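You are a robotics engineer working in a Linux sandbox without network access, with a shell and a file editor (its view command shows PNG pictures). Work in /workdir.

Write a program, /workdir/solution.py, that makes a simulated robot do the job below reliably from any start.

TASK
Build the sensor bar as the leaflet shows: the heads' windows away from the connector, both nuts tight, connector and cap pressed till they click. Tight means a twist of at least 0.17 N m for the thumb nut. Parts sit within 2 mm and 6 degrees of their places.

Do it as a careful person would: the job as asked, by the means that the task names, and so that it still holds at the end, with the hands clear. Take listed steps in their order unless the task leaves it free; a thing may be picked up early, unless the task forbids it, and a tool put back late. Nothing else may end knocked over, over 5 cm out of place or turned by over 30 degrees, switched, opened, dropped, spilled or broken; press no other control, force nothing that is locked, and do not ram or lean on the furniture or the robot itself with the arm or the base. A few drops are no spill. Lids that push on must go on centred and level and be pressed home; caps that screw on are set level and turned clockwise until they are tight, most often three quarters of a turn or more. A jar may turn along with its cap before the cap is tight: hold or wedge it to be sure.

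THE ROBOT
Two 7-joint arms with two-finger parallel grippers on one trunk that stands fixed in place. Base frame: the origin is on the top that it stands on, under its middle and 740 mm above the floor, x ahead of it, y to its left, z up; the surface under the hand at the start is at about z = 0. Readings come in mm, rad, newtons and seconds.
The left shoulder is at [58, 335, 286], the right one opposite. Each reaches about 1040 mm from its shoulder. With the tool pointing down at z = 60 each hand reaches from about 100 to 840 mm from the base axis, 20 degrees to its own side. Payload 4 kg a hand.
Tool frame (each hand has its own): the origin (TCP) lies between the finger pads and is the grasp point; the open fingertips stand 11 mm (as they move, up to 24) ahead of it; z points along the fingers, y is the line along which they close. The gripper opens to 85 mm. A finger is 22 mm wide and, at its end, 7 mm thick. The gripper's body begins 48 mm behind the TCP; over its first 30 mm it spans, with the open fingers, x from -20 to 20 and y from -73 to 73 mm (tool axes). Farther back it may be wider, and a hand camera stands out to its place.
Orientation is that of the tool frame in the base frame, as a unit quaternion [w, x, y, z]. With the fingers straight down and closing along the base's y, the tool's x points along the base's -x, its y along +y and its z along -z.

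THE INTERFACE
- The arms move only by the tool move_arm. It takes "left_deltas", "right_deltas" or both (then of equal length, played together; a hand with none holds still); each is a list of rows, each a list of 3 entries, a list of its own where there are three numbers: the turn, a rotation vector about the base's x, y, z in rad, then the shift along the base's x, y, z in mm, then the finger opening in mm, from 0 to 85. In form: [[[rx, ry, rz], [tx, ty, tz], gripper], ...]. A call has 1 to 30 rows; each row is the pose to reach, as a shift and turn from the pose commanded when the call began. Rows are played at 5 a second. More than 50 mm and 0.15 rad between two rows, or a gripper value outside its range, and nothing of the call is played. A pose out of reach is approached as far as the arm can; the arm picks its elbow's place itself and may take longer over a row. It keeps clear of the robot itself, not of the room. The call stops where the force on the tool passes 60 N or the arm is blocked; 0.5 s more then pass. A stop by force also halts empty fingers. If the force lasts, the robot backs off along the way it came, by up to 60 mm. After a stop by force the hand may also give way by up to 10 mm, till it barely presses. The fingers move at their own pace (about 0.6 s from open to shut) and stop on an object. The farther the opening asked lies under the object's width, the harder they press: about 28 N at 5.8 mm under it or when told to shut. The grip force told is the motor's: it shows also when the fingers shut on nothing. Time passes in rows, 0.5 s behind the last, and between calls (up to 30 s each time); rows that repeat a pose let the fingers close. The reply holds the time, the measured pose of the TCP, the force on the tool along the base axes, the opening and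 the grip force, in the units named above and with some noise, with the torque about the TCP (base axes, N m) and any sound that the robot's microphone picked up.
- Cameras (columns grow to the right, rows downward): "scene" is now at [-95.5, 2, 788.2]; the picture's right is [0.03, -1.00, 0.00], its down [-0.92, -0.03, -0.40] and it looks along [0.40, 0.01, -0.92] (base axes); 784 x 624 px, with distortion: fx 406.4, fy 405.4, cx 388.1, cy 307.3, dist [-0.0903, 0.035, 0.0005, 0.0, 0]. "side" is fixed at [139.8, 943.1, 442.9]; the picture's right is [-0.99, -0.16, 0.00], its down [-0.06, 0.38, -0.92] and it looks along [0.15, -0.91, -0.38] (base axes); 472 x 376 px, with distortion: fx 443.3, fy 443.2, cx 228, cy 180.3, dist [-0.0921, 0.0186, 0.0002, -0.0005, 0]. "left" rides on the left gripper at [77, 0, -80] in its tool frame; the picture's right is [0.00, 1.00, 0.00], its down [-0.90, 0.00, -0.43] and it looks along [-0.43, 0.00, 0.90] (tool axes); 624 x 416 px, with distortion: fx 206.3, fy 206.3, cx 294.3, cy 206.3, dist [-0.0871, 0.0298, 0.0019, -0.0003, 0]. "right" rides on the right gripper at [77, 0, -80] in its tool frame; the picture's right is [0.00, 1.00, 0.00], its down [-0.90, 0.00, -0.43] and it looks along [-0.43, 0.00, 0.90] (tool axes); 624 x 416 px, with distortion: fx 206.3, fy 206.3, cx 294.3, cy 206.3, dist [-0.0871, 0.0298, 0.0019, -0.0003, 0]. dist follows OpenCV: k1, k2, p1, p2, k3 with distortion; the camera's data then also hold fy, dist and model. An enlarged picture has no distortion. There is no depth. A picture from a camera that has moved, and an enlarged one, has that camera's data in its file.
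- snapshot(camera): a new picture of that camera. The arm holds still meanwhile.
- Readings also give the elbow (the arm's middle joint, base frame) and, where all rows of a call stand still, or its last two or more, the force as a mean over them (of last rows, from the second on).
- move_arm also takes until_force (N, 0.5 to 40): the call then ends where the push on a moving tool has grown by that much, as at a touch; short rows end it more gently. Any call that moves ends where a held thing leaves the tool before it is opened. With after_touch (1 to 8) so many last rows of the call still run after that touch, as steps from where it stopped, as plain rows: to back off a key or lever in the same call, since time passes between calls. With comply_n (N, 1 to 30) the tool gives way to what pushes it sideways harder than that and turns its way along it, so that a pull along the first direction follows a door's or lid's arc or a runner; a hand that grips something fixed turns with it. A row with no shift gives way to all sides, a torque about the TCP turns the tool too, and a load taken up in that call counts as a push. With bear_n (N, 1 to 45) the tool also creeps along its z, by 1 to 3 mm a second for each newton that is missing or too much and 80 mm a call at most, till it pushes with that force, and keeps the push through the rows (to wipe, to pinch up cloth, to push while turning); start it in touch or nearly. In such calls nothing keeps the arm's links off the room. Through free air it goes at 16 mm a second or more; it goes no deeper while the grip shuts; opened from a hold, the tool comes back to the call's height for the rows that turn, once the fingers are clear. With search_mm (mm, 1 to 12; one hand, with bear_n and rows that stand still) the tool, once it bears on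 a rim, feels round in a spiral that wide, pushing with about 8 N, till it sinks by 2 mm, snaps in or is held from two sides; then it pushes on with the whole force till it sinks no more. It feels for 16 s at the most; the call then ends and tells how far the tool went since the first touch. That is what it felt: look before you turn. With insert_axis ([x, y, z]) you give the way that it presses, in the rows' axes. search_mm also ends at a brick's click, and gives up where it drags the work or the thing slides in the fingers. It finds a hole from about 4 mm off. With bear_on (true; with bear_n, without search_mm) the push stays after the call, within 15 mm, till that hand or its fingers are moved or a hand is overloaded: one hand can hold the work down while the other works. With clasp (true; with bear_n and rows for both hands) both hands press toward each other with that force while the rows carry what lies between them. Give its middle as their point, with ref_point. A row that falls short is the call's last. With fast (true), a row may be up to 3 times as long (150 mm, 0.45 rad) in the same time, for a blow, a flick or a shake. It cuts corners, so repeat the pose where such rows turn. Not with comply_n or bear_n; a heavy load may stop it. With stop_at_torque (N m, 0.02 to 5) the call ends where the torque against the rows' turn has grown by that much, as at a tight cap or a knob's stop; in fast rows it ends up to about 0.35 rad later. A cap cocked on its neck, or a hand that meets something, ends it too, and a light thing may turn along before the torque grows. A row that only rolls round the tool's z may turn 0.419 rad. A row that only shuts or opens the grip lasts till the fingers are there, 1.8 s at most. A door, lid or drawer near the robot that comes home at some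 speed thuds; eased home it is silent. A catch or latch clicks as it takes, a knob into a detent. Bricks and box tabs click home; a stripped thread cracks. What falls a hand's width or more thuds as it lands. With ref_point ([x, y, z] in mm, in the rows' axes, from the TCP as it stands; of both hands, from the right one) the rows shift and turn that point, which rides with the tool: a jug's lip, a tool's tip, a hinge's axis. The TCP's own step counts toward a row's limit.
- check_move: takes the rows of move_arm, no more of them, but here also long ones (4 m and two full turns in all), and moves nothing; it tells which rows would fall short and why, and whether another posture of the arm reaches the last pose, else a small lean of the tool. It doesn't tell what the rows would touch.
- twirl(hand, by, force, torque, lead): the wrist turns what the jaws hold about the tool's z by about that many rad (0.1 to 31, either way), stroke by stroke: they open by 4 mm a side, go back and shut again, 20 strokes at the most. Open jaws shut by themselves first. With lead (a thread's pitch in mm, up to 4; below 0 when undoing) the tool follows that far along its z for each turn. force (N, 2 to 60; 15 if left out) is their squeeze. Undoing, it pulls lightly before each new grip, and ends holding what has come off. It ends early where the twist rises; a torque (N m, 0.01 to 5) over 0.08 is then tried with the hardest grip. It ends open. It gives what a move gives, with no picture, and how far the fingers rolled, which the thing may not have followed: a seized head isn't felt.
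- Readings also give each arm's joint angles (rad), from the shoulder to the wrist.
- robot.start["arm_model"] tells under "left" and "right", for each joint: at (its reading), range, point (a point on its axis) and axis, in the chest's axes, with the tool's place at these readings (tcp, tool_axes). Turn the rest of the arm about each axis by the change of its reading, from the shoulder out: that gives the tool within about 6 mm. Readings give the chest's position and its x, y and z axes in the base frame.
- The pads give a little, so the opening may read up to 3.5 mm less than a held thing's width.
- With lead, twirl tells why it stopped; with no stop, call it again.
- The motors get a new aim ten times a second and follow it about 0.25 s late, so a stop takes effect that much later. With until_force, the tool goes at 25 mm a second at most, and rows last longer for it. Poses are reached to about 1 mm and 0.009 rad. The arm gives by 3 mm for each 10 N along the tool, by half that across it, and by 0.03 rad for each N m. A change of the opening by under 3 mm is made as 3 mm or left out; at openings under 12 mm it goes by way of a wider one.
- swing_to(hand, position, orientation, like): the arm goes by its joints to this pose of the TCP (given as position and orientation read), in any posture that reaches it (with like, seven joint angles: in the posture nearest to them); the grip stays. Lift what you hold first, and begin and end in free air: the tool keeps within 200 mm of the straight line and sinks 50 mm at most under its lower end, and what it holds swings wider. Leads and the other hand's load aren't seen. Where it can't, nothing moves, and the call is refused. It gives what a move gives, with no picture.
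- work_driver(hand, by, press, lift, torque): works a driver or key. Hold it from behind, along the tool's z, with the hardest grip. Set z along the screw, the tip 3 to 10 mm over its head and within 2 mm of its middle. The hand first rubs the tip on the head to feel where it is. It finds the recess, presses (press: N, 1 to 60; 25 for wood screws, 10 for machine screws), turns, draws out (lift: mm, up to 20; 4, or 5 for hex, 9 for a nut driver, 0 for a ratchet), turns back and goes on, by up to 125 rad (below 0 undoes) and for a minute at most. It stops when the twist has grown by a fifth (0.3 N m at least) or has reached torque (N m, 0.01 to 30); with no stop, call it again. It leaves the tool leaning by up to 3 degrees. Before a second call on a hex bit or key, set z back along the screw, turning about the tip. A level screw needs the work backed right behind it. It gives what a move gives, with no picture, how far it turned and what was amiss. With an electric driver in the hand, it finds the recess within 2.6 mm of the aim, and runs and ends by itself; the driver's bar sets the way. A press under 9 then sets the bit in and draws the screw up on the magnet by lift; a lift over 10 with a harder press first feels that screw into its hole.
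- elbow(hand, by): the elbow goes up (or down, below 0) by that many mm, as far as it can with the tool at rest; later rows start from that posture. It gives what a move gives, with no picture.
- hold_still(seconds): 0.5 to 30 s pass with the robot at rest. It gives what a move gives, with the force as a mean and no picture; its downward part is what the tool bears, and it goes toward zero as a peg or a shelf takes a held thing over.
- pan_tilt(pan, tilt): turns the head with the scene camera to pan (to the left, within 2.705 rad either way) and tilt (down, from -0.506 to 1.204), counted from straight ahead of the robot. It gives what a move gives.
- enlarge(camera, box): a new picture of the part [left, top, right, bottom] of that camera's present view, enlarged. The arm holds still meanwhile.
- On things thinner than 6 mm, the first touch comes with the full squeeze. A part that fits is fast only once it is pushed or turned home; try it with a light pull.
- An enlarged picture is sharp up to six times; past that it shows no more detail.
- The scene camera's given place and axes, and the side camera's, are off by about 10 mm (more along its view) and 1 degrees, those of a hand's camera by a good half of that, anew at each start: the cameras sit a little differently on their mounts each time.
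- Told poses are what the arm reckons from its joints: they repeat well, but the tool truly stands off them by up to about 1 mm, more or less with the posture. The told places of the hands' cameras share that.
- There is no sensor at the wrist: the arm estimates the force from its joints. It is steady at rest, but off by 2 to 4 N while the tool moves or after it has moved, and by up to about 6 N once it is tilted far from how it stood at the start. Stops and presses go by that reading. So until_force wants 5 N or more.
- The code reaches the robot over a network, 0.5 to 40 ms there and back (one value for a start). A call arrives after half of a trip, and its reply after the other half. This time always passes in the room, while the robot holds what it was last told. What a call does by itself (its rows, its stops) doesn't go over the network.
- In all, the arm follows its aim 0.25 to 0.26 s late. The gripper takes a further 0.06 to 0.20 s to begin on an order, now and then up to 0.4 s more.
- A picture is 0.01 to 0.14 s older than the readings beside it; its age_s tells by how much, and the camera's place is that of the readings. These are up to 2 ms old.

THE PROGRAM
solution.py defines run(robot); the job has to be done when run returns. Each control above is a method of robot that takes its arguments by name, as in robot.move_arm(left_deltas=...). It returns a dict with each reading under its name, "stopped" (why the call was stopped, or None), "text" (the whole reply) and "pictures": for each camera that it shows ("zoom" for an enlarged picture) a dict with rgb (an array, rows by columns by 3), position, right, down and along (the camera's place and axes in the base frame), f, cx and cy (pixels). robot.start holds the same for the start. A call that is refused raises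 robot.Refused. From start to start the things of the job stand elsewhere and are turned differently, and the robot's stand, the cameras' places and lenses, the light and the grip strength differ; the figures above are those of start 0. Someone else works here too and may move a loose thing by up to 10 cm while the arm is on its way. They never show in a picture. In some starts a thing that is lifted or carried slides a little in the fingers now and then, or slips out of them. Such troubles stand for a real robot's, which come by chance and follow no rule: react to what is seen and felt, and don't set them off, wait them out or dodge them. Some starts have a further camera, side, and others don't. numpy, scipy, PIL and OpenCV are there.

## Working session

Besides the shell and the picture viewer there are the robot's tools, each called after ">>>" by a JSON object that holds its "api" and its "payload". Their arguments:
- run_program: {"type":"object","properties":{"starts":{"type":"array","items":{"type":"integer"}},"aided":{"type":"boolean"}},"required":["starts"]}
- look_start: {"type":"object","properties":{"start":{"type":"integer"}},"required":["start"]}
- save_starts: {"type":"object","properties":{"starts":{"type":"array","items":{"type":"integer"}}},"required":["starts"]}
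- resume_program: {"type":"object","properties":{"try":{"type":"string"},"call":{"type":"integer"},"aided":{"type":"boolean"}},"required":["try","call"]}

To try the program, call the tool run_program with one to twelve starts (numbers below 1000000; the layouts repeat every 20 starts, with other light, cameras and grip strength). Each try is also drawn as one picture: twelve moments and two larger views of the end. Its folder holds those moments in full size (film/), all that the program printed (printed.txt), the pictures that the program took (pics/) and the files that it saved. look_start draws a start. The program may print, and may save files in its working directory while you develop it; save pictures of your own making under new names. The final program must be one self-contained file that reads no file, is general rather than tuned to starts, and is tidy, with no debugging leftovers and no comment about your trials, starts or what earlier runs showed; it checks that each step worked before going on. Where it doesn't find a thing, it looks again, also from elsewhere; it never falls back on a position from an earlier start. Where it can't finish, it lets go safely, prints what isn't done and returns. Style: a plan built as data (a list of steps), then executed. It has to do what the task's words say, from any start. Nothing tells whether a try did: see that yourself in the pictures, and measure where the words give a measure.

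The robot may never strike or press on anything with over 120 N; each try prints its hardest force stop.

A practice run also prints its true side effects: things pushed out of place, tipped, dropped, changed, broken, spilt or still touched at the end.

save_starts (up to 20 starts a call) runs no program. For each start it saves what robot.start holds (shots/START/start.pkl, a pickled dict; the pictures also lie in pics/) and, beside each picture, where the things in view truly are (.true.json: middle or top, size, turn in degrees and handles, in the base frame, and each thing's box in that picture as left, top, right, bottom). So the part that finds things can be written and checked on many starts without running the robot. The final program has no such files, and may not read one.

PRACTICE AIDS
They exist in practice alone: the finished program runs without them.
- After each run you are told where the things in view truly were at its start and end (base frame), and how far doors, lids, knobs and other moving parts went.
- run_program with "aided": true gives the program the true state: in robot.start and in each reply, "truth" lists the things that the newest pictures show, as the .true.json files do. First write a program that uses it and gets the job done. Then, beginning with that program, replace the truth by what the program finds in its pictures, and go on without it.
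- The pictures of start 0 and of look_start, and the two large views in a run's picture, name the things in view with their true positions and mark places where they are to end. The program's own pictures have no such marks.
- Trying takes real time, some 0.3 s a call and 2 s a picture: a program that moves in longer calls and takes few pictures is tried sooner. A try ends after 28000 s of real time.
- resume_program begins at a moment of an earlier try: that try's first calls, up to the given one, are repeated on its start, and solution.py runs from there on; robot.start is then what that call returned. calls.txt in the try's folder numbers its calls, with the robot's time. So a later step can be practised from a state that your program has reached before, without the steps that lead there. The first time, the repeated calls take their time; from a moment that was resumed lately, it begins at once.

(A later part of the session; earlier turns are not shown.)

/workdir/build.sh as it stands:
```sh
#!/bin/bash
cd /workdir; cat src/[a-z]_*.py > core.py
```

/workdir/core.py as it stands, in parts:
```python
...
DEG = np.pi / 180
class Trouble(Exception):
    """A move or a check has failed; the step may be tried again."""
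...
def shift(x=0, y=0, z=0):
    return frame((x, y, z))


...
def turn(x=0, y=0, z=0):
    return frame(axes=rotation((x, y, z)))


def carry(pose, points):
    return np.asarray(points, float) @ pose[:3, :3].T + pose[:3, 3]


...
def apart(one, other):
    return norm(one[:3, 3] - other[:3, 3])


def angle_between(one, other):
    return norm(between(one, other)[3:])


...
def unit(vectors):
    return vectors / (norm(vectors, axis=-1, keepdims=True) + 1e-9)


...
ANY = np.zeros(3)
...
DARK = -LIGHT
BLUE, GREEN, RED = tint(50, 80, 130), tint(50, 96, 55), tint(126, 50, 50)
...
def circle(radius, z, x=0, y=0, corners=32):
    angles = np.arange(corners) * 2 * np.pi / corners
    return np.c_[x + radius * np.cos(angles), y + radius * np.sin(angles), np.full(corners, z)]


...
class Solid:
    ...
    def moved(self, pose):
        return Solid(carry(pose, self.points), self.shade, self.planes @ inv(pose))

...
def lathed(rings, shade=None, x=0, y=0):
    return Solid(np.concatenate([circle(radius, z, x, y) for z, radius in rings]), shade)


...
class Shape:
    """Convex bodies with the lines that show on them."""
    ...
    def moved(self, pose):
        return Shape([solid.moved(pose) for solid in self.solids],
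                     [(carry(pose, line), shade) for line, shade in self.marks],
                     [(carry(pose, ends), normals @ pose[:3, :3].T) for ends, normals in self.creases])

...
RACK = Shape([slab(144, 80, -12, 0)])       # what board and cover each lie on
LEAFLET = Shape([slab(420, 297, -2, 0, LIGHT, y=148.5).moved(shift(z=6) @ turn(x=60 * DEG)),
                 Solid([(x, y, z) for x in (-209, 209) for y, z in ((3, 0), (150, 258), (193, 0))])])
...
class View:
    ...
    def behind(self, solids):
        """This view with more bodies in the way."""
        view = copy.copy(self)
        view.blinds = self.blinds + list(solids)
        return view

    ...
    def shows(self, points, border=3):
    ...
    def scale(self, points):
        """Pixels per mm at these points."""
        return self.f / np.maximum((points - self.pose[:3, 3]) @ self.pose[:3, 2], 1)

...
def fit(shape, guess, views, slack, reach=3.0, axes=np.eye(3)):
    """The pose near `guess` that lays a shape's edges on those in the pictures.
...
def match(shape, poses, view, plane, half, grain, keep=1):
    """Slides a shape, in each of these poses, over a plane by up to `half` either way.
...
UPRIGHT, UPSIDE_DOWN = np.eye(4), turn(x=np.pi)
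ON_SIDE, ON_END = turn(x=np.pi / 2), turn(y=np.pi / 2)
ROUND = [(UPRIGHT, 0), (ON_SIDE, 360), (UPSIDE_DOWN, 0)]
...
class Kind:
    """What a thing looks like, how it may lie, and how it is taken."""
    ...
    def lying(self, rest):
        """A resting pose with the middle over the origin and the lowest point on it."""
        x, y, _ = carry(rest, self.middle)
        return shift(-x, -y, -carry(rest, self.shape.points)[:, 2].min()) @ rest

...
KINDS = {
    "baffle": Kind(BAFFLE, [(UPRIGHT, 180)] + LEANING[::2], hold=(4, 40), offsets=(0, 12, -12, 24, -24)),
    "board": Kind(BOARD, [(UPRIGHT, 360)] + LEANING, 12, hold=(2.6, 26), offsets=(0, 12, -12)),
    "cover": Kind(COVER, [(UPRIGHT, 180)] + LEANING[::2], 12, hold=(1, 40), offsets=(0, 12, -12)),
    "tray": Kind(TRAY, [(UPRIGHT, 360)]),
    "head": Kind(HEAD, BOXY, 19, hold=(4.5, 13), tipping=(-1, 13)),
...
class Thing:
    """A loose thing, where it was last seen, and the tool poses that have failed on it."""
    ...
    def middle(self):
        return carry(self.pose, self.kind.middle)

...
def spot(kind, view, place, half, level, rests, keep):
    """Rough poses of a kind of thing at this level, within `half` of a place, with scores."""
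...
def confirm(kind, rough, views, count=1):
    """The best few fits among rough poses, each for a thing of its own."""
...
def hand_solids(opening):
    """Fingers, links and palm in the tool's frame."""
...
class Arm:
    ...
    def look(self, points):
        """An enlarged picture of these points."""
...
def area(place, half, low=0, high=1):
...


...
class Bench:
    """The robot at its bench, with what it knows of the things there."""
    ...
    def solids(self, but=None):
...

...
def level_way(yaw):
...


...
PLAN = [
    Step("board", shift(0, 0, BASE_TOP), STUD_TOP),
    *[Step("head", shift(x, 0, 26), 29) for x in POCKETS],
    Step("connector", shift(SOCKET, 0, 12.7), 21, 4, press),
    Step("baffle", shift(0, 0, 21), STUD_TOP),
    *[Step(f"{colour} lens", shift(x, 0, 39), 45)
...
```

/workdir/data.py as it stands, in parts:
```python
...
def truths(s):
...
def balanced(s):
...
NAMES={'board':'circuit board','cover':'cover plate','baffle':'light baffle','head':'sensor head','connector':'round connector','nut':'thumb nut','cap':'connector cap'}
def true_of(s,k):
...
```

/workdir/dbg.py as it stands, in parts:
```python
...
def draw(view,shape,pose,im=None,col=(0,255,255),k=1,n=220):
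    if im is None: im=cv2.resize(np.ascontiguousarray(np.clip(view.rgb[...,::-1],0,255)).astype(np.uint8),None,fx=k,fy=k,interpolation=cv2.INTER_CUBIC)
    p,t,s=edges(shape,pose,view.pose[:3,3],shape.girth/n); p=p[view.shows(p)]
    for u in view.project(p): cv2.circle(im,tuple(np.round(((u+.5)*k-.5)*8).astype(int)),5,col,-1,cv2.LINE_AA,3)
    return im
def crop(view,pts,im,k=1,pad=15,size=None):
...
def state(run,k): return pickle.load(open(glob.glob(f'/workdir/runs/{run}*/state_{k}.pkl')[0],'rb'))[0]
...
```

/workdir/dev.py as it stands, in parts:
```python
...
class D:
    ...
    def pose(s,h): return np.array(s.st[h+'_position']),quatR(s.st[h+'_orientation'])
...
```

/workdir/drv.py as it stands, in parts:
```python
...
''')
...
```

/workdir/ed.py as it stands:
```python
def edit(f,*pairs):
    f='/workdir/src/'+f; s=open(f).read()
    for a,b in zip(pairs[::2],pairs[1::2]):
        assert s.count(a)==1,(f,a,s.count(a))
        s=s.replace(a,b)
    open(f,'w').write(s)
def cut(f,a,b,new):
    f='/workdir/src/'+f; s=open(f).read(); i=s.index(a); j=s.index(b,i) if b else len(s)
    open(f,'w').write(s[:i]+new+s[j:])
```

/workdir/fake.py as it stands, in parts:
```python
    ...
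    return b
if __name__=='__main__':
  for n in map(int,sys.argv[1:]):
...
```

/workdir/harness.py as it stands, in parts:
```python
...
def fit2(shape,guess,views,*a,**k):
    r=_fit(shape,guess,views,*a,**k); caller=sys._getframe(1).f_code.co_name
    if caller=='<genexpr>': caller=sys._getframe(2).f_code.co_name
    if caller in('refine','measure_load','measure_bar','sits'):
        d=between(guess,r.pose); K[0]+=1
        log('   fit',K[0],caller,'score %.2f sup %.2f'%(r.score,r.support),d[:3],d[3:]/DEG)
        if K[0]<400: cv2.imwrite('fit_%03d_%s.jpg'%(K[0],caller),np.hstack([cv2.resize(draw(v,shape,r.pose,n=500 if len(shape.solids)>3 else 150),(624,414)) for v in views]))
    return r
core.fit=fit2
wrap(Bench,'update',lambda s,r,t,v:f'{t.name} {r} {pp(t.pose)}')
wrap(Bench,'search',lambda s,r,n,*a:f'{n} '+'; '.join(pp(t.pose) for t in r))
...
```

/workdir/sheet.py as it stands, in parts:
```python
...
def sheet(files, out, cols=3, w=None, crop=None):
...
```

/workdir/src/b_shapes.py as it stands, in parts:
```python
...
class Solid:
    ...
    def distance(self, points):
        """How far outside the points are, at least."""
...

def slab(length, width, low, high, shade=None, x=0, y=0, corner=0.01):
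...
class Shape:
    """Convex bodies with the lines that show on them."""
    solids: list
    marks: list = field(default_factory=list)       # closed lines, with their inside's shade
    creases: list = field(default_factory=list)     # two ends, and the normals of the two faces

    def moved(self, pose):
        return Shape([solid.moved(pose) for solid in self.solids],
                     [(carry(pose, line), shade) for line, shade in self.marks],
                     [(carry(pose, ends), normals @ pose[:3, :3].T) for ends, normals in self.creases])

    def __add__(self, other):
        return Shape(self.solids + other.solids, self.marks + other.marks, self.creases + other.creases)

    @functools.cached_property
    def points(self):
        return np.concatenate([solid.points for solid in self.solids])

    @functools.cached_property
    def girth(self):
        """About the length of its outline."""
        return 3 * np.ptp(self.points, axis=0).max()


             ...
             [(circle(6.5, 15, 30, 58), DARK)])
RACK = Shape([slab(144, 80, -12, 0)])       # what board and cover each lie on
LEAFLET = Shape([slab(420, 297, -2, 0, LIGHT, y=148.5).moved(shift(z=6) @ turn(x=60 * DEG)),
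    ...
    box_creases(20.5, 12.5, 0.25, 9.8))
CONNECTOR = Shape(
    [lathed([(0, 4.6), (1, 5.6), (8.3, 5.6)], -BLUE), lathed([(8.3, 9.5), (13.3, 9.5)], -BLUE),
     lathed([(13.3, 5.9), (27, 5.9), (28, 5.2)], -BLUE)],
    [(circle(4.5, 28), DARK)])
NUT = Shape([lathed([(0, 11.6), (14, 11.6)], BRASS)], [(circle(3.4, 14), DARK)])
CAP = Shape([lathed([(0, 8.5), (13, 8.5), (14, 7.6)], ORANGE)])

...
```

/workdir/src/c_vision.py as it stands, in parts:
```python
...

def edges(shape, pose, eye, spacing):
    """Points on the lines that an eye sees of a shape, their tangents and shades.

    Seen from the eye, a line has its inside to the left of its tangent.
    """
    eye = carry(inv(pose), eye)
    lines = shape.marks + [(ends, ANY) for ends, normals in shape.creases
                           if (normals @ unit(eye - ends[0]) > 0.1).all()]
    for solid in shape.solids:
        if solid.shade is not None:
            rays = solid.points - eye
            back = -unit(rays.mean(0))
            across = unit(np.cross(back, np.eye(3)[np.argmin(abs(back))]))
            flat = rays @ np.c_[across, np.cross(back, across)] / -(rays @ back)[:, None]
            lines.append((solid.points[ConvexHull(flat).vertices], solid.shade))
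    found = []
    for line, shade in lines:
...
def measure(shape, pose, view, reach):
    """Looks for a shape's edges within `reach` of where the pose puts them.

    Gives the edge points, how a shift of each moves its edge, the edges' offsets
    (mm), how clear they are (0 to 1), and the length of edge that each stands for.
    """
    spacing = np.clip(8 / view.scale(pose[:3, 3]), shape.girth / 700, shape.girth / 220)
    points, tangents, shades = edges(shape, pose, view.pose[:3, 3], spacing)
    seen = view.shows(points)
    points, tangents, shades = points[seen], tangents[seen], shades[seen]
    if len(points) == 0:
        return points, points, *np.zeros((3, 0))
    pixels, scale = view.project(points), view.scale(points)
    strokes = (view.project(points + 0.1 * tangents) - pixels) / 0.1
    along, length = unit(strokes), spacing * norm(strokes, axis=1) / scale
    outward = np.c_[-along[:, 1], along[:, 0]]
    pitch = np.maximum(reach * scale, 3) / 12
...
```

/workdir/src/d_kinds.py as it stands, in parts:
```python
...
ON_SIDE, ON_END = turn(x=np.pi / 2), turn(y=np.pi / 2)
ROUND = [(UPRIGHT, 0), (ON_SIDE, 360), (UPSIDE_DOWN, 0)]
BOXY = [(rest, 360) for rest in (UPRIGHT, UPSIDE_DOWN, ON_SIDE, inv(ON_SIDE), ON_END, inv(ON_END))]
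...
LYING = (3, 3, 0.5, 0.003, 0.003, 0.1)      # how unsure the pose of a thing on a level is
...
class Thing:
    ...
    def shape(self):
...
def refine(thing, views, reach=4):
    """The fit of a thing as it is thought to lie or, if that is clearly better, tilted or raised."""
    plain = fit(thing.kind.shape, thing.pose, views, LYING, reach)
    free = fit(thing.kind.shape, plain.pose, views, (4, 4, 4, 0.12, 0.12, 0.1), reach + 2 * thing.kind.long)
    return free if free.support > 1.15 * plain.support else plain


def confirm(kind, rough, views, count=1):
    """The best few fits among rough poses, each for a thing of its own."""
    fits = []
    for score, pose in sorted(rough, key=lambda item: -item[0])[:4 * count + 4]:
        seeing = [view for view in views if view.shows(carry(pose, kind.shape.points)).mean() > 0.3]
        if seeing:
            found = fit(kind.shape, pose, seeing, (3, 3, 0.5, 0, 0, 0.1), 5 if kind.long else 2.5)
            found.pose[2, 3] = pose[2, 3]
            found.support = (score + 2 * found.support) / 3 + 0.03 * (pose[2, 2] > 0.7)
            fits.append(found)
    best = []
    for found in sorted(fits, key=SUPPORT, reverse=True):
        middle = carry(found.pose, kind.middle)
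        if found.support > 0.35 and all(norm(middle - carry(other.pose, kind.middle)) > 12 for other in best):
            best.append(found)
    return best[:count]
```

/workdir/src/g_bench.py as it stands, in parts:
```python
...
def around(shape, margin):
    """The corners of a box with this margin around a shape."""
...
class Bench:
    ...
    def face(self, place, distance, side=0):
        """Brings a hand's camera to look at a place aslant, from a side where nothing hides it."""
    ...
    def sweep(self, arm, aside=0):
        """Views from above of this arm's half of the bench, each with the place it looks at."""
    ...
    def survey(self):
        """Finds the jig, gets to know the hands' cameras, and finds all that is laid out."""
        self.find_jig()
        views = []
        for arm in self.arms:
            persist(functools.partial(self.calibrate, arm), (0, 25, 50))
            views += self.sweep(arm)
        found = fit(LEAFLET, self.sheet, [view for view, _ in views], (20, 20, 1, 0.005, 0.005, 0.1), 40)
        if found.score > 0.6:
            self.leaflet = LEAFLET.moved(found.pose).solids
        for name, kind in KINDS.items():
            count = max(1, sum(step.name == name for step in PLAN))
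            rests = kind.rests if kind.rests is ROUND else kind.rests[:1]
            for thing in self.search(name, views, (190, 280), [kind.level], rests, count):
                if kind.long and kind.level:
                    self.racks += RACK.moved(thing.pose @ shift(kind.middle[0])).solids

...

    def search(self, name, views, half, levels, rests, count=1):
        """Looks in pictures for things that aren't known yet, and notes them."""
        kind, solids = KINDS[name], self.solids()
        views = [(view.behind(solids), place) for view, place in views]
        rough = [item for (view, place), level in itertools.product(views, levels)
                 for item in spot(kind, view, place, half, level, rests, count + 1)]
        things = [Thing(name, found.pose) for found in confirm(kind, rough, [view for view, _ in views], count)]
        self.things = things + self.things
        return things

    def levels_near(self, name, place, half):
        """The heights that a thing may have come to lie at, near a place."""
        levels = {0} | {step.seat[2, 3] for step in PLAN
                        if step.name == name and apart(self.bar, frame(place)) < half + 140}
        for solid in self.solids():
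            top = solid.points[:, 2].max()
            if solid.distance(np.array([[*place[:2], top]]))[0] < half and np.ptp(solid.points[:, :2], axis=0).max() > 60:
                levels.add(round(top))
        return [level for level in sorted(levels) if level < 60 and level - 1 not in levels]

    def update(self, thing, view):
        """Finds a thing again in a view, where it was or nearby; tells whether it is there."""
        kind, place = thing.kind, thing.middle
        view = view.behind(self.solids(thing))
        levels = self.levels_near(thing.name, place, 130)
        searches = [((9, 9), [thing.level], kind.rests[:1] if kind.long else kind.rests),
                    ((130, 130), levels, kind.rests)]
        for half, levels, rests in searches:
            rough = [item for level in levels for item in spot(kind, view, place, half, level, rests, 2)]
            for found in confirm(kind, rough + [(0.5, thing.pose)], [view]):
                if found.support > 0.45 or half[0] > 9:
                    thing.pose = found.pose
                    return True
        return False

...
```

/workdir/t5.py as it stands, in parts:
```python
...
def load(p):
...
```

View /workdir/v/a.jpg

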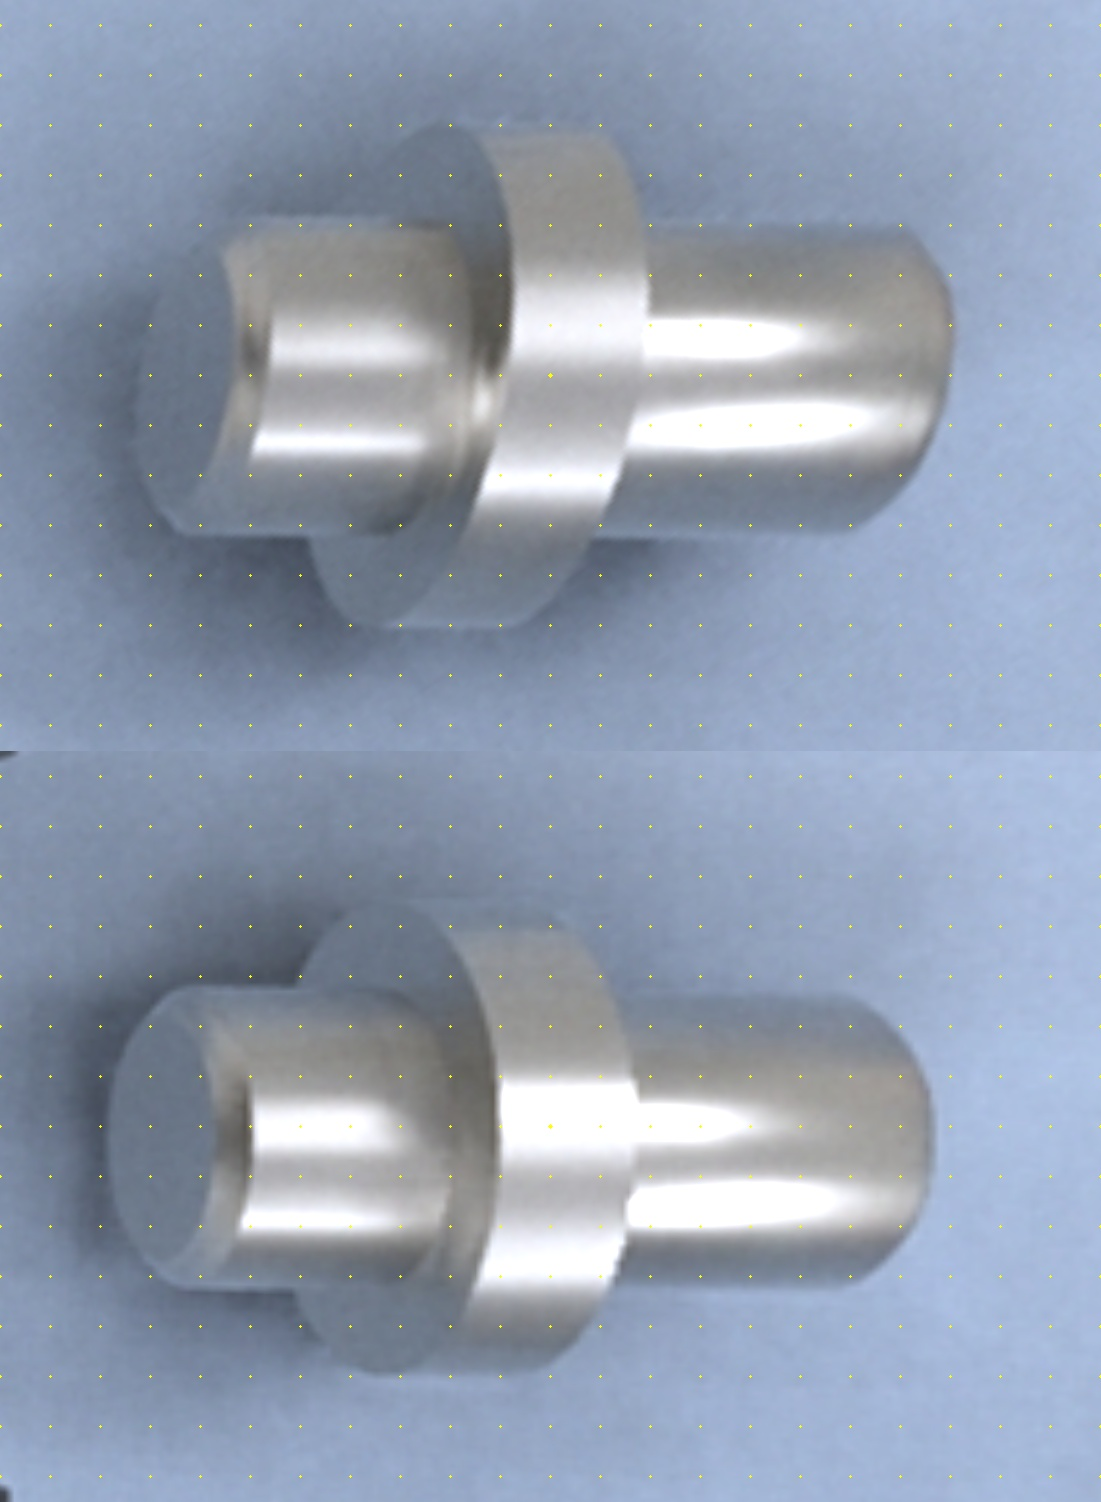

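```bash
cd /workdir && export OMP_NUM_THREADS=1 OPENBLAS_NUM_THREADS=1 && python3 -c "
import json,glob
for f in glob.glob('shots/1/pics/*scene*.true.json'):
    for t in json.load(open(f))['things']: print(t['name'],t['size'],t['tilt'],t.get('foot_top_z'))
" | sort -u; cat > t22.py <<'E'
from data import *
import core
cv2.setNumThreads(1)
def model(sh,rings):
    return Shape([lathed([(0, 5), (1, 6), (8.5, 6)], sh), lathed([(8.5, 9.5), (13.6, 9.5)], sh), lathed([(13.6, 5.8), (27, 5.8), (28, 5)], sh)],
      [(circle(4.5, 28), DARK)]+[(circle(r,z),ANY) for z,r in rings])
R1=[(0,5),(8.5,9.5),(13.6,9.5)]; R2=R1+[(1,6)]
M={'blue':model(-BLUE,[]),'blue+r':model(-BLUE,R1),'blue+r2':model(-BLUE,R2),'any+r':model(ANY,R1)}
if sys.argv[1]=='c':
  b=state('019',5); arm=b.arms[0]; b.things=[t for t in b.things if t.name!='connector']
  for m,sh in M.items():
    k=Kind(sh,ROUND); print(m)
    for n in (302,303,308,310):
        v=pv('019',n,arm); v=v.behind([s.moved(v.tool) for s in hand_solids(23)]); o=[]
        for name,poses in (('right',[shift(416,0)@turn(z=(y-125+90)*DEG)@k.lying(ON_SIDE) for y in range(-30,31,6)]),('rev',[shift(416,0)@turn(z=(y+55+90)*DEG)@k.lying(ON_SIDE) for y in range(-30,31,6)]),('up',[shift(416,0)@k.lying(UPRIGHT)]),('down',[shift(416,0)@k.lying(UPSIDE_DOWN)])):
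            r=match(sh,poses,v,shift(416,0,14),(9,9),.7); f=fit(sh,r[0][1],[v],(3,3,.5,0,0,.1),2.5); o.append('%s %.2f/%.2f(%.2f)'%(name,r[0][0],f.support,f.score))
            if name=='right': o.append(str(carry(f.pose,k.middle)))
        print('  ',n,*o)
else:
  for s in map(int,sys.argv[1:]):
    d=balanced(s); T=truths(s); c=true_of(s,'connector')[0]; yaw=[t for t in T if t['name']=='round connector'][0]['yaw']
    b=Bench.__new__(Bench); b.bar=d['cal']['left'][1]; b.leaflet=LEAFLET.moved(d['leaflet']).solids; b.racks=[]; b.done=[]; b.things=[]
    for k,kind in KINDS.items():
        if k=='tray':
            h=[t for t in T if t['name']=='sensor head'][0]; b.things.append(Thing(k,shift(*true_of(s,k)[0][:2])@turn(z=h['yaw']*DEG)))
        for t in T:
            if t['name']==NAMES.get(k,k) and k!='connector':
                b.things.append(Thing(k,shift(*t['centre'][:2],kind.level)@turn(z=t['yaw']*DEG)@kind.lying(UPRIGHT)))
                if kind.long and kind.level: b.racks+=RACK.moved(b.things[-1].pose@shift(kind.middle[0])).solids
    views=[(v.behind(b.solids()),np.array(v.cell)) for v in d['sweep']]; o=[]
    for m,sh in M.items():
        k=Kind(sh,ROUND)
        rough=[it for v,p in views for it in spot(k,v,p,(190,280),0,ROUND,2)]; fs=confirm(k,rough,[v for v,_ in views],2)
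        good=[f for f in fs if norm(carry(f.pose,k.middle)[:2]-c[:2])<8]; bad=[f for f in fs if not any(f is g for g in good)]
        o.append('%s %.2f%s/%.2f'%(m,good[0].support if good else 0,'' if not good or good[0].pose[:3,2]@level_way(yaw*DEG)>.9 else '?',bad[0].support if bad else 0))
    print(s,' | '.join(o),flush=True)
E
python3 t22.py c; (timeout 500 python3 t22.py 0 2 7 8 9 10 > /tmp/a 2>&1 & timeout 500 python3 t22.py 12 13 15 17 18 19 > /tmp/b 2>&1; wait; cat /tmp/a /tmp/b)
```

```text
circuit board [214.0, 40.0, 10.0] 0 [12.0, 22.0]
connector cap [17.0, 17.0, 14.0] 0 [0.0, 14.0]
cover plate [184.0, 40.0, 8.0] 0 [12.0, 20.0]
green lens [16.0, 16.0, 16.0] 0 [0.0, 16.0]
leaflet [420.0, 193.0, 265.0] 0 [0.0, 265.0]
light baffle [184.0, 40.0, 24.0] 0 [0.0, 24.0]
purple lens [16.0, 16.0, 16.0] 0 [0.0, 16.0]
red lens [16.0, 16.0, 16.0] 0 [0.0, 16.0]
round connector [19.0, 19.0, 28.0] 90 [0.0, 19.0]
sensor head [21.0, 13.0, 10.0] 0 [19.0, 29.0]
thumb nut [24.0, 24.0, 14.0] 0 [0.0, 14.0]
yellow lens [16.0, 16.0, 16.0] 0 [0.0, 16.0]
blue
   302 right 0.87/0.49(0.49) [415.35  -0.84   9.23] rev 0.83/0.35(0.34) up 0.57/0.33(0.33) down 0.57/0.29(0.29)
   303 right 0.78/0.29(0.29) [415.67  -0.6    9.43] rev 0.76/0.26(0.27) up 0.58/0.08(0.11) down 0.52/0.17(0.14)
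   308 right 0.85/0.30(0.30) [416.38   0.8    9.36] rev 0.93/0.19(0.21) up 0.53/0.20(0.21) down 0.55/0.16(0.12)
   310 right 0.77/0.34(0.34) [415.97   0.37   9.23] rev 0.78/0.07(0.11) up 0.54/0.14(0.16) down 0.55/0.23(0.21)
blue+r
   302 right 0.93/0.78(0.55) [415.55  -0.92   9.33] rev 0.72/0.47(0.39) up 0.71/0.42(0.36) down 0.49/0.32(0.31)
   303 right 0.74/0.65(0.48) [415.66  -0.63   9.81] rev 0.54/0.23(0.27) up 0.73/0.08(0.19) down 0.50/0.08(0.19)
   308 right 0.84/0.65(0.48) [416.22   0.65   9.66] rev 0.74/0.25(0.27) up 0.80/0.19(0.25) down 0.61/0.20(0.25)
   310 right 0.75/0.78(0.55) [416.     0.44   9.85] rev 0.48/0.25(0.28) up 0.73/0.10(0.20) down 0.70/0.23(0.27)
blue+r2
   302 right 0.85/0.84(0.56) [415.56  -0.87   9.37] rev 0.77/0.58(0.43) up 0.76/0.45(0.37) down 0.41/0.36(0.32)
   303 right 0.68/0.71(0.49) [415.69  -0.52   9.91] rev 0.64/0.33(0.31) up 0.77/0.07(0.19) down 0.40/0.12(0.23)
   308 right 0.81/0.71(0.50) [416.27   0.73   9.86] rev 0.72/0.30(0.30) up 0.80/0.19(0.25) down 0.46/0.19(0.26)
   310 right 0.74/0.87(0.57) [416.1    0.56  10.09] rev 0.49/0.36(0.33) up 0.73/0.10(0.20) down 0.53/0.14(0.23)
any+r
   302 right 0.48/0.68(0.47) [415.69  -1.03   9.43] rev 0.39/0.61(0.43) up 0.75/0.66(0.45) down 0.49/0.59(0.41)
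   303 right 0.40/0.30(0.30) [417.71  -3.83   9.57] rev 0.29/0.22(0.27) up 0.54/0.18(0.25) down 0.41/0.21(0.27)
   308 right 0.46/1.20(0.70) [416.26   0.7    9.86] rev 0.21/0.87(0.54) up 0.69/0.37(0.33) down 0.63/0.38(0.33)
   310 right 0.60/0.61(0.44) [418.85   4.54   9.78] rev 0.34/0.37(0.33) up 0.78/0.27(0.29) down 0.70/0.45(0.36)
0 blue 0.80/0.42 | blue+r 0.81/0.55 | blue+r2 0.00/0.62 | any+r 0.00/0.71
2 blue 0.54/0.36 | blue+r 0.50?/0.56 | blue+r2 0.50?/0.53 | any+r 0.80?/0.84
7 blue 0.54/0.37 | blue+r 0.00/0.55 | blue+r2 0.00/0.62 | any+r 0.00/0.70
8 blue 0.56/0.46 | blue+r 0.00/0.52 | blue+r2 0.00/0.52 | any+r 0.00/0.79
9 blue 0.72/0.46 | blue+r 1.02/0.44 | blue+r2 0.67/0.54 | any+r 0.00/0.61
10 blue 0.00/0.40 | blue+r 0.00/0.64 | blue+r2 0.00/0.67 | any+r 0.00/0.76
12 blue 0.55/0.46 | blue+r 0.00/0.62 | blue+r2 0.00/0.59 | any+r 0.00/0.71
13 blue 0.56/0.41 | blue+r 0.00/0.56 | blue+r2 0.53?/0.55 | any+r 0.00/0.76
15 blue 0.55/0.44 | blue+r 0.00/0.57 | blue+r2 0.00/0.64 | any+r 0.00/0.76
17 blue 0.46?/0.00 | blue+r 0.60?/0.54 | blue+r2 0.60?/0.55 | any+r 0.00/0.63
18 blue 0.52/0.36 | blue+r 0.00/0.59 | blue+r2 0.00/0.62 | any+r 0.00/0.79
19 blue 0.43?/0.44 | blue+r 0.00/0.60 | blue+r2 0.00/0.67 | any+r 0.00/0.60
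```

```bash
cd /workdir && export OMP_NUM_THREADS=1 OPENBLAS_NUM_THREADS=1 && cat > t23.py <<'E'
from data import *
import core
cv2.setNumThreads(1)
def setup(s,but='connector'):
    d=balanced(s); T=truths(s)
    b=Bench.__new__(Bench); b.bar=d['cal']['left'][1]; b.leaflet=LEAFLET.moved(d['leaflet']).solids; b.racks=[]; b.done=[]; b.things=[]
    for k,kind in KINDS.items():
        if k=='tray':
            h=[t for t in T if t['name']=='sensor head'][0]; b.things.append(Thing(k,shift(*true_of(s,k)[0][:2])@turn(z=h['yaw']*DEG)))
        for t in T:
            if t['name']==NAMES.get(k,k) and k!=but:
                b.things.append(Thing(k,shift(*t['centre'][:2],kind.level)@turn(z=t['yaw']*DEG)@kind.lying(UPRIGHT)))
                if kind.long and kind.level: b.racks+=RACK.moved(b.things[-1].pose@shift(kind.middle[0])).solids
    return b,[(v.behind(b.solids()),np.array(v.cell)) for v in d['sweep']],T
if __name__=='__main__':
  ims=[]
  sh=Shape([lathed([(0, 5), (1, 6), (8.5, 6)], -BLUE), lathed([(8.5, 9.5), (13.6, 9.5)], -BLUE), lathed([(13.6, 5.8), (27, 5.8), (28, 5)], -BLUE)],[(circle(4.5, 28), DARK)]); k=Kind(sh,ROUND)
  for s in map(int,sys.argv[2:]):
    b,views,T=setup(s); c=true_of(s,'connector')[0]; yaw=[t for t in T if t['name']=='round connector'][0]['yaw']
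    rough=[it for v,p in views for it in spot(k,v,p,(190,280),0,ROUND,2)]; fs=confirm(k,rough,[v for v,_ in views],3)
    P=shift(*c[:2])@turn(z=(yaw+90)*DEG)@k.lying(ON_SIDE)
    for tag,pose in [('true',P)]+[('%.2f'%f.support,f.pose) for f in fs if norm(carry(f.pose,k.middle)[:2]-c[:2])>8][:2]:
        m=carry(pose,k.middle); vs=sorted([v for v,_ in views if v.shows(m[None])[0]],key=lambda v:-v.scale(m))[:2]
        for v in vs:
            im=cv2.resize(crop(v,area(m,(30,30)),draw(v,sh,pose,k=3,n=14),k=3,pad=0),(200,200)); cv2.putText(im,f'{s} {tag} {v.scale(m):.1f}',(2,14),0,.5,(0,255,255)); ims.append(im)
  sheet(ims,sys.argv[1],8)
E
(python3 t23.py v/a.jpg 10 19 17 8 & python3 t23.py v/b.jpg 12 15 2 7 ; wait); python3 -c "
import cv2,numpy as np
cv2.imwrite('v/a.jpg',np.vstack([cv2.imread('v/a.jpg'),cv2.imread('v/b.jpg')]))"
```

```text
(no output)
```

View /workdir/v/a.jpg

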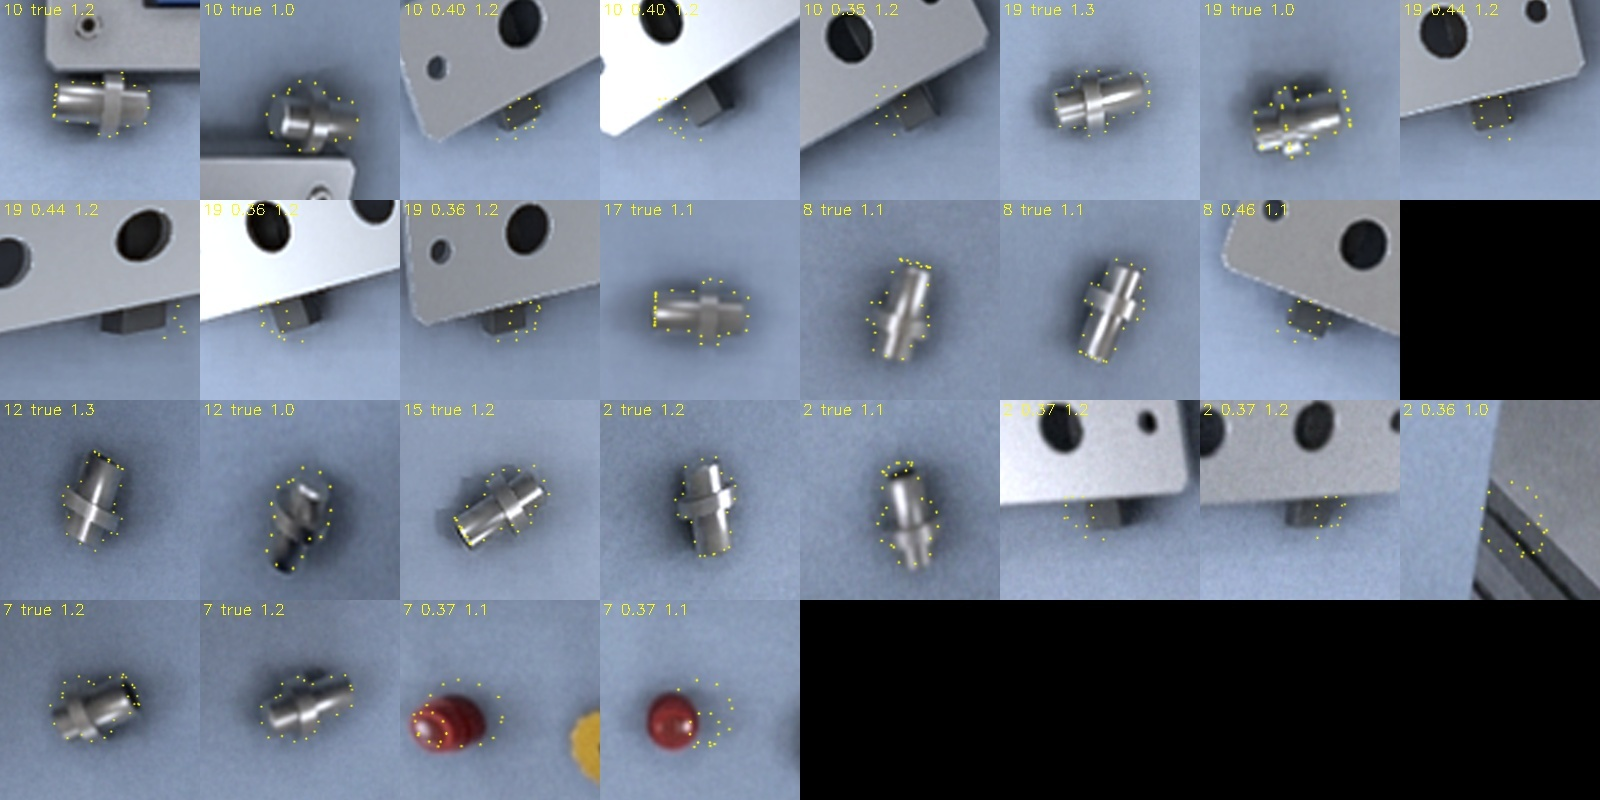

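```bash
cd /workdir && export OMP_NUM_THREADS=1 OPENBLAS_NUM_THREADS=1 && python3 - <<'E'
from ed import *
cut('b_shapes.py','CONNECTOR = Shape(','NUT = Shape','''CONNECTOR = Shape(
    [lathed([(0, 5), (1, 6), (8.5, 6)], -BLUE), lathed([(8.5, 9.5), (13.6, 9.5)], -BLUE),
     lathed([(13.6, 5.8), (27, 5.8), (28, 5)], -BLUE)],
    [(circle(4.5, 28), DARK)],
    [(circle(radius, z), np.zeros((0, 3))) for z, radius in ((0, 5), (8.5, 9.5), (13.6, 9.5))])
''')
edit('b_shapes.py','slab(144, 80, -12, 0)','slab(148, 88, -12, 0)',
'''# two ends, and the normals of the two faces''','''# fine lines, with the normals of their faces''',
'[(carry(pose, ends), normals @ pose[:3, :3].T) for ends, normals in self.creases]','[(carry(pose, line), normals @ pose[:3, :3].T) for line, normals in self.creases]')
edit('c_vision.py','def edges(shape, pose, eye, spacing):','def edges(shape, pose, eye, spacing, fine=False):',
'''    lines = shape.marks + [(ends, ANY) for ends, normals in shape.creases
                           if (normals @ unit(eye - ends[0]) > 0.1).all()]
''','''    lines = shape.marks + [(line, ANY) for line, normals in shape.creases
                           if fine and (normals @ unit(eye - line[0]) > 0.1).all()]
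''','''    points, tangents, shades = edges(shape, pose, view.pose[:3, 3], spacing)
    seen''','''    points, tangents, shades = edges(shape, pose, view.pose[:3, 3], spacing, view.scale(pose[:3, 3]) > 1.7)
    seen''','''view.pose[:3, 3], spacing)
        along = (cast''','''view.pose[:3, 3], spacing, grain < 1)
        along = (cast''')
edit('d_kinds.py','ROUND = [(UPRIGHT, 0), (ON_SIDE, 360), (UPSIDE_DOWN, 0)]','ROUND = [(UPRIGHT, 0), (ON_SIDE, 180), (inv(ON_SIDE), 180), (UPSIDE_DOWN, 0)]',
'''    free = fit(thing.kind.shape, plain.pose, views, (4, 4, 4, 0.12, 0.12, 0.1), reach + 2 * thing.kind.long)
    return free if free.support > 1.15 * plain.support else plain''','''    free = fit(thing.kind.shape, plain.pose, views, (4, 4, 4, 0.12, 0.12, 0.1), reach + 2 * thing.kind.long)
    lifted = np.array([replace(thing, pose=found.pose).shape.points[:, 2] for found in (plain, free)])
    lifted = lifted[1] - lifted[0]
    possible = -1.5 < replace(thing, pose=free.pose).level - thing.level < 5 and 2 < abs(lifted).max() < 15
    return free if possible and free.score > 0.45 and free.support > 1.15 * plain.support else plain''')
E
./build.sh; sed -i 's/shape.girth\/n)/shape.girth\/n,True)/' dbg.py
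cat > t24.py <<'E'
from t23 import *
def model(d):
    return Shape([lathed([(d/2, 5-d), (1+d/2, 6-d), (8.5, 6-d)], -BLUE), lathed([(8.5, 9.5-d), (13.6, 9.5-d)], -BLUE), lathed([(13.6, 5.8-d), (27-d/2, 5.8-d), (28-d/2, 5-d)], -BLUE)],[(circle(4.5-d, 28-d/2), DARK)])
for s in map(int,sys.argv[1:]):
    b,views,T=setup(s); c=true_of(s,'connector')[0]; yaw=[t for t in T if t['name']=='round connector'][0]['yaw']; o=[]
    for d in (0,.5,1):
        k=Kind(model(d),ROUND)
        rough=[it for v,p in views for it in spot(k,v,p,(190,280),0,ROUND,2)]; fs=confirm(k,rough,[v for v,_ in views],2)
        good=[f for f in fs if norm(carry(f.pose,k.middle)[:2]-c[:2])<8]; bad=[f for f in fs if not any(f is g for g in good)]
        rg=[sc for sc,p in rough if norm(carry(p,k.middle)[:2]-c[:2])<8]; rb=[sc for sc,p in rough if norm(carry(p,k.middle)[:2]-c[:2])>14]
        o.append('%s rough %.2f/%.2f fit %.2f%s/%.2f'%(d,max(rg+[0]),max(rb+[0]),good[0].support if good else 0,'' if not good or good[0].pose[:3,2]@level_way(yaw*DEG)>.9 else '?',bad[0].support if bad else 0))
    print(s,' | '.join(o),flush=True)
E
(timeout 560 python3 t24.py 0 2 7 8 9 10 > /tmp/a 2>&1 & timeout 560 python3 t24.py 12 13 15 17 18 19 > /tmp/b 2>&1; wait; cat /tmp/a /tmp/b)
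```

```text
0 0 rough 1.07/0.64 fit 0.80/0.42 | 0.5 rough 1.06/0.63 fit 0.83/0.37 | 1 rough 1.07/0.62 fit 0.78/0.43
2 0 rough 0.98/0.64 fit 0.54/0.00 | 0.5 rough 0.93/0.63 fit 0.53/0.00 | 1 rough 0.86/0.61 fit 0.41?/0.42
7 0 rough 0.86/0.71 fit 0.54/0.37 | 0.5 rough 0.81/0.69 fit 0.52/0.40 | 1 rough 0.85/0.66 fit 0.51/0.43
8 0 rough 0.99/0.74 fit 0.56/0.43 | 0.5 rough 0.94/0.72 fit 0.49/0.36 | 1 rough 0.90/0.68 fit 0.52/0.43
9 0 rough 1.05/0.63 fit 0.72/0.45 | 0.5 rough 1.01/0.63 fit 0.77/0.00 | 1 rough 0.99/0.65 fit 0.60/0.42
10 0 rough 0.61/0.60 fit 0.39?/0.40 | 0.5 rough 0.59/0.58 fit 0.00/0.44 | 1 rough 0.57/0.69 fit 0.00/0.48
12 0 rough 0.98/0.67 fit 0.55/0.46 | 0.5 rough 0.95/0.67 fit 0.54/0.35 | 1 rough 0.91/0.65 fit 0.51/0.43
13 0 rough 0.84/0.67 fit 0.55/0.41 | 0.5 rough 0.77/0.64 fit 0.50/0.39 | 1 rough 0.69/0.60 fit 0.54/0.36
15 0 rough 1.02/0.73 fit 0.64/0.44 | 0.5 rough 0.98/0.71 fit 0.67/0.45 | 1 rough 0.95/0.66 fit 0.68/0.45
17 0 rough 0.86/0.66 fit 0.56/0.39 | 0.5 rough 0.80/0.66 fit 0.65/0.39 | 1 rough 0.77/0.61 fit 0.69/0.44
18 0 rough 0.89/0.66 fit 0.52/0.36 | 0.5 rough 0.89/0.65 fit 0.53/0.38 | 1 rough 0.85/0.66 fit 0.48/0.45
19 0 rough 0.89/0.53 fit 0.46?/0.44 | 0.5 rough 0.85/0.52 fit 0.51?/0.46 | 1 rough 0.82/0.51 fit 0.45/0.45
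```

```bash
cd /workdir && export OMP_NUM_THREADS=1 OPENBLAS_NUM_THREADS=1 && python3 - <<'E'
from ed import *
edit('d_kinds.py','(score + 2 * found.support) / 3 + 0.03','(score + found.support) / 2 + 0.03','if found.support > 0.35 and all(','if found.support > 0.42 and all(')
edit('g_bench.py','''            for thing in self.search(name, views, (190, 280), [kind.level], rests, count):
                if kind.long''','''            for thing in self.search(name, views, (190, 280), [kind.level], rests, count):
                self.things.append(thing)
                if kind.long''')
cut('g_bench.py','    def search(self','    def levels_near','''    def search(self, name, views, half, levels, rests, count=1, but=None):
        """The likeliest things of a kind in these pictures, of those that aren't known yet."""
        kind, solids = KINDS[name], self.solids(but)
        views = [(view.behind(solids), place) for view, place in views]
        rough = [item for (view, place), level in itertools.product(views, levels)
                 for item in spot(kind, view, place, half, level, rests, count + 1)]
        return [Thing(name, found.pose) for found in confirm(kind, rough, [view for view, _ in views], count)]

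''')
cut('g_bench.py','    def update(self',None,'''    def bears_out(self, thing, pose, view):
        found = fit(thing.kind.shape, pose, [view.behind(self.solids(thing))], LYING, 4)
        return found.score > 0.35 and found.support > 0.45

    def update(self, thing, view, anew=False):
        """Finds a thing in a view, where it was or nearby; tells whether it is there."""
        if not anew and self.bears_out(thing, thing.pose, view):
            return True
        kind, place = thing.kind, thing.middle
        searches = [((9, 9), [thing.level], kind.rests[:1] if kind.long else kind.rests),
                    ((130, 130), self.levels_near(thing.name, place, 130), kind.rests)]
        for search in searches:
            for found in self.search(thing.name, [(view, place)], *search, but=thing):
                if self.bears_out(thing, found.pose, view):
                    thing.pose = found.pose
                    return True
        return anew and self.bears_out(thing, thing.pose, view)

    def examine(self, thing, side):
        """Looks at a thing and its neighbours; tells whether it is there."""
        arm = self.face(thing.middle, 280 if thing.kind.long else 210, side)
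        wide = arm.look(around(thing.shape, 130))
        for other in sorted(self.things, key=lambda other: -other.kind.size):
            points = other.shape.points
            near = min(solid.distance(points).min() for solid in thing.shape.solids) < 110
            if other is not thing and near and wide.behind(self.solids(other)).shows(points).mean() > 0.4:
                self.update(other, wide)
        self.update(thing, wide)
        close = arm.look(around(thing.shape, 14))
        if not self.update(thing, close, anew=True):
            return False
        found = refine(thing, [close.behind(self.solids(thing))])
        if angle_between(found.pose, thing.pose) > 2 * DEG or apart(found.pose, thing.pose) > 2:
            thing.pose = found.pose
        return True

    def seek(self, name, place, side):
        """What might be a thing that has gone: first round a place, then all over the bench."""
        kind = KINDS[name]
        if place is not None:
            arm = self.face(np.r_[place[:2], 20], 300, side)
            views = [(arm.look(area(place, (170, 170))), place)]
            yield from self.search(name, views, (170, 170), self.levels_near(name, place, 170), kind.rests, 2)
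        views = [view for arm in self.arms for view in self.sweep(arm, (0, 30, -30)[side % 3])]
        yield from self.search(name, views, (190, 280), {0, kind.level}, kind.rests, 3)
        yield from self.search(name, views, (190, 280), self.levels_near(name, self.bar[:3, 3], 1000),
                               kind.rests, 2)

    def locate(self, name):
        """A thing of this kind, freshly seen from close by."""
        known, place = [thing for thing in self.things if thing.name == name], None
        if len(known) >= sum(step.name == name and step not in self.done for step in PLAN):
            place = known[0].middle
            if any(self.examine(known[0], side + len(known[0].failed)) for side in range(2)):
                return known[0]
            self.things.remove(known[0])
        for side in range(2):
            for thing in self.seek(name, place, side):
                if self.examine(thing, side):
                    self.things.insert(0, thing)
                    return thing
        raise Trouble(f"no {name} is found")
''')
E
./build.sh; sed -i "s/lambda s,r,t,v:f'{t.name} {r}/lambda s,r,t,v,*a:f'{t.name} {r}/; s/if caller in('refine',/if caller in('bears_out','refine',/; s/        if K\[0\]<400:/        if K[0]<600 and caller!='bears_out':/" harness.py; python3 drv.py /workdir/runs/019_start1/state_5.pkl
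```

```text
call 261
```

>>> {"api": "resume_program", "payload": {"try": "019_start1", "call": 261}}

```text
start 1: the program ran to its end; ended at 598 s after 56 calls; force stops 0; side effects: none; picture: runs/020_start1/film.png
truly, at the start (base frame, mm): circuit board middle [317.0, 358.0, 17.0], turned -110.0 degrees; light baffle middle [507.0, 415.0, 12.0], turned -166.0 degrees; cover plate middle [243.0, 389.0, 16.0], turned -110.0 degrees; sensor head middle [180.0, -170.0, 24.0], turned -98.0 degrees; red lens middle [397.0, -53.0, 8.0], turned -117.0 degrees; sensor head middle [173.0, -219.0, 24.0], turned -98.0 degrees; green lens middle [169.0, -77.0, 8.0], turned 89.0 degrees; sensor head middle [165.0, -269.0, 24.0], turned -98.0 degrees; yellow lens middle [469.0, -350.0, 8.0], turned -18.0 degrees; sensor head middle [158.0, -318.0, 24.0], turned -98.0 degrees; purple lens middle [328.0, -436.0, 8.0], turned -130.0 degrees; thumb nut middle [213.0, 92.0, 7.0], turned -139.0 degrees; thumb nut middle [435.0, 57.0, 7.0], turned 10.0 degrees; round connector middle [415.0, -1.0, 10.0], turned -125.0 degrees; connector cap middle [447.0, -240.0, 7.0], turned -8.0 degrees; leaflet middle [598.0, -63.0, 133.0], turned -98.0 degrees
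truly, at the end (base frame, mm): circuit board middle [315.0, 50.0, 24.0], turned -90.0 degrees; light baffle middle [507.0, 415.0, 12.0], turned -166.0 degrees; cover plate middle [243.0, 389.0, 16.0], turned -110.0 degrees; sensor head middle [315.0, 79.0, 31.0], turned -90.0 degrees; red lens middle [397.0, -53.0, 8.0], turned -117.0 degrees; sensor head middle [315.0, 115.0, 31.0], turned -90.0 degrees; green lens middle [169.0, -77.0, 8.0], turned 89.0 degrees; sensor head middle [315.0, 43.0, 31.0], turned -90.0 degrees; yellow lens middle [469.0, -350.0, 8.0], turned -18.0 degrees; sensor head middle [315.0, 7.0, 31.0], turned -90.0 degrees; purple lens middle [328.0, -436.0, 8.0], turned -130.0 degrees; thumb nut middle [213.0, 92.0, 7.0], turned -139.0 degrees; thumb nut middle [435.0, 57.0, 7.0], turned 10.0 degrees; round connector middle [315.0, -46.0, 27.0], turned 61.0 degrees; connector cap middle [447.0, -240.0, 7.0], turned -8.0 degrees; bar base middle [315.0, 51.0, 34.0], turned -90.0 degrees
5 the left hand stopped short: None
```

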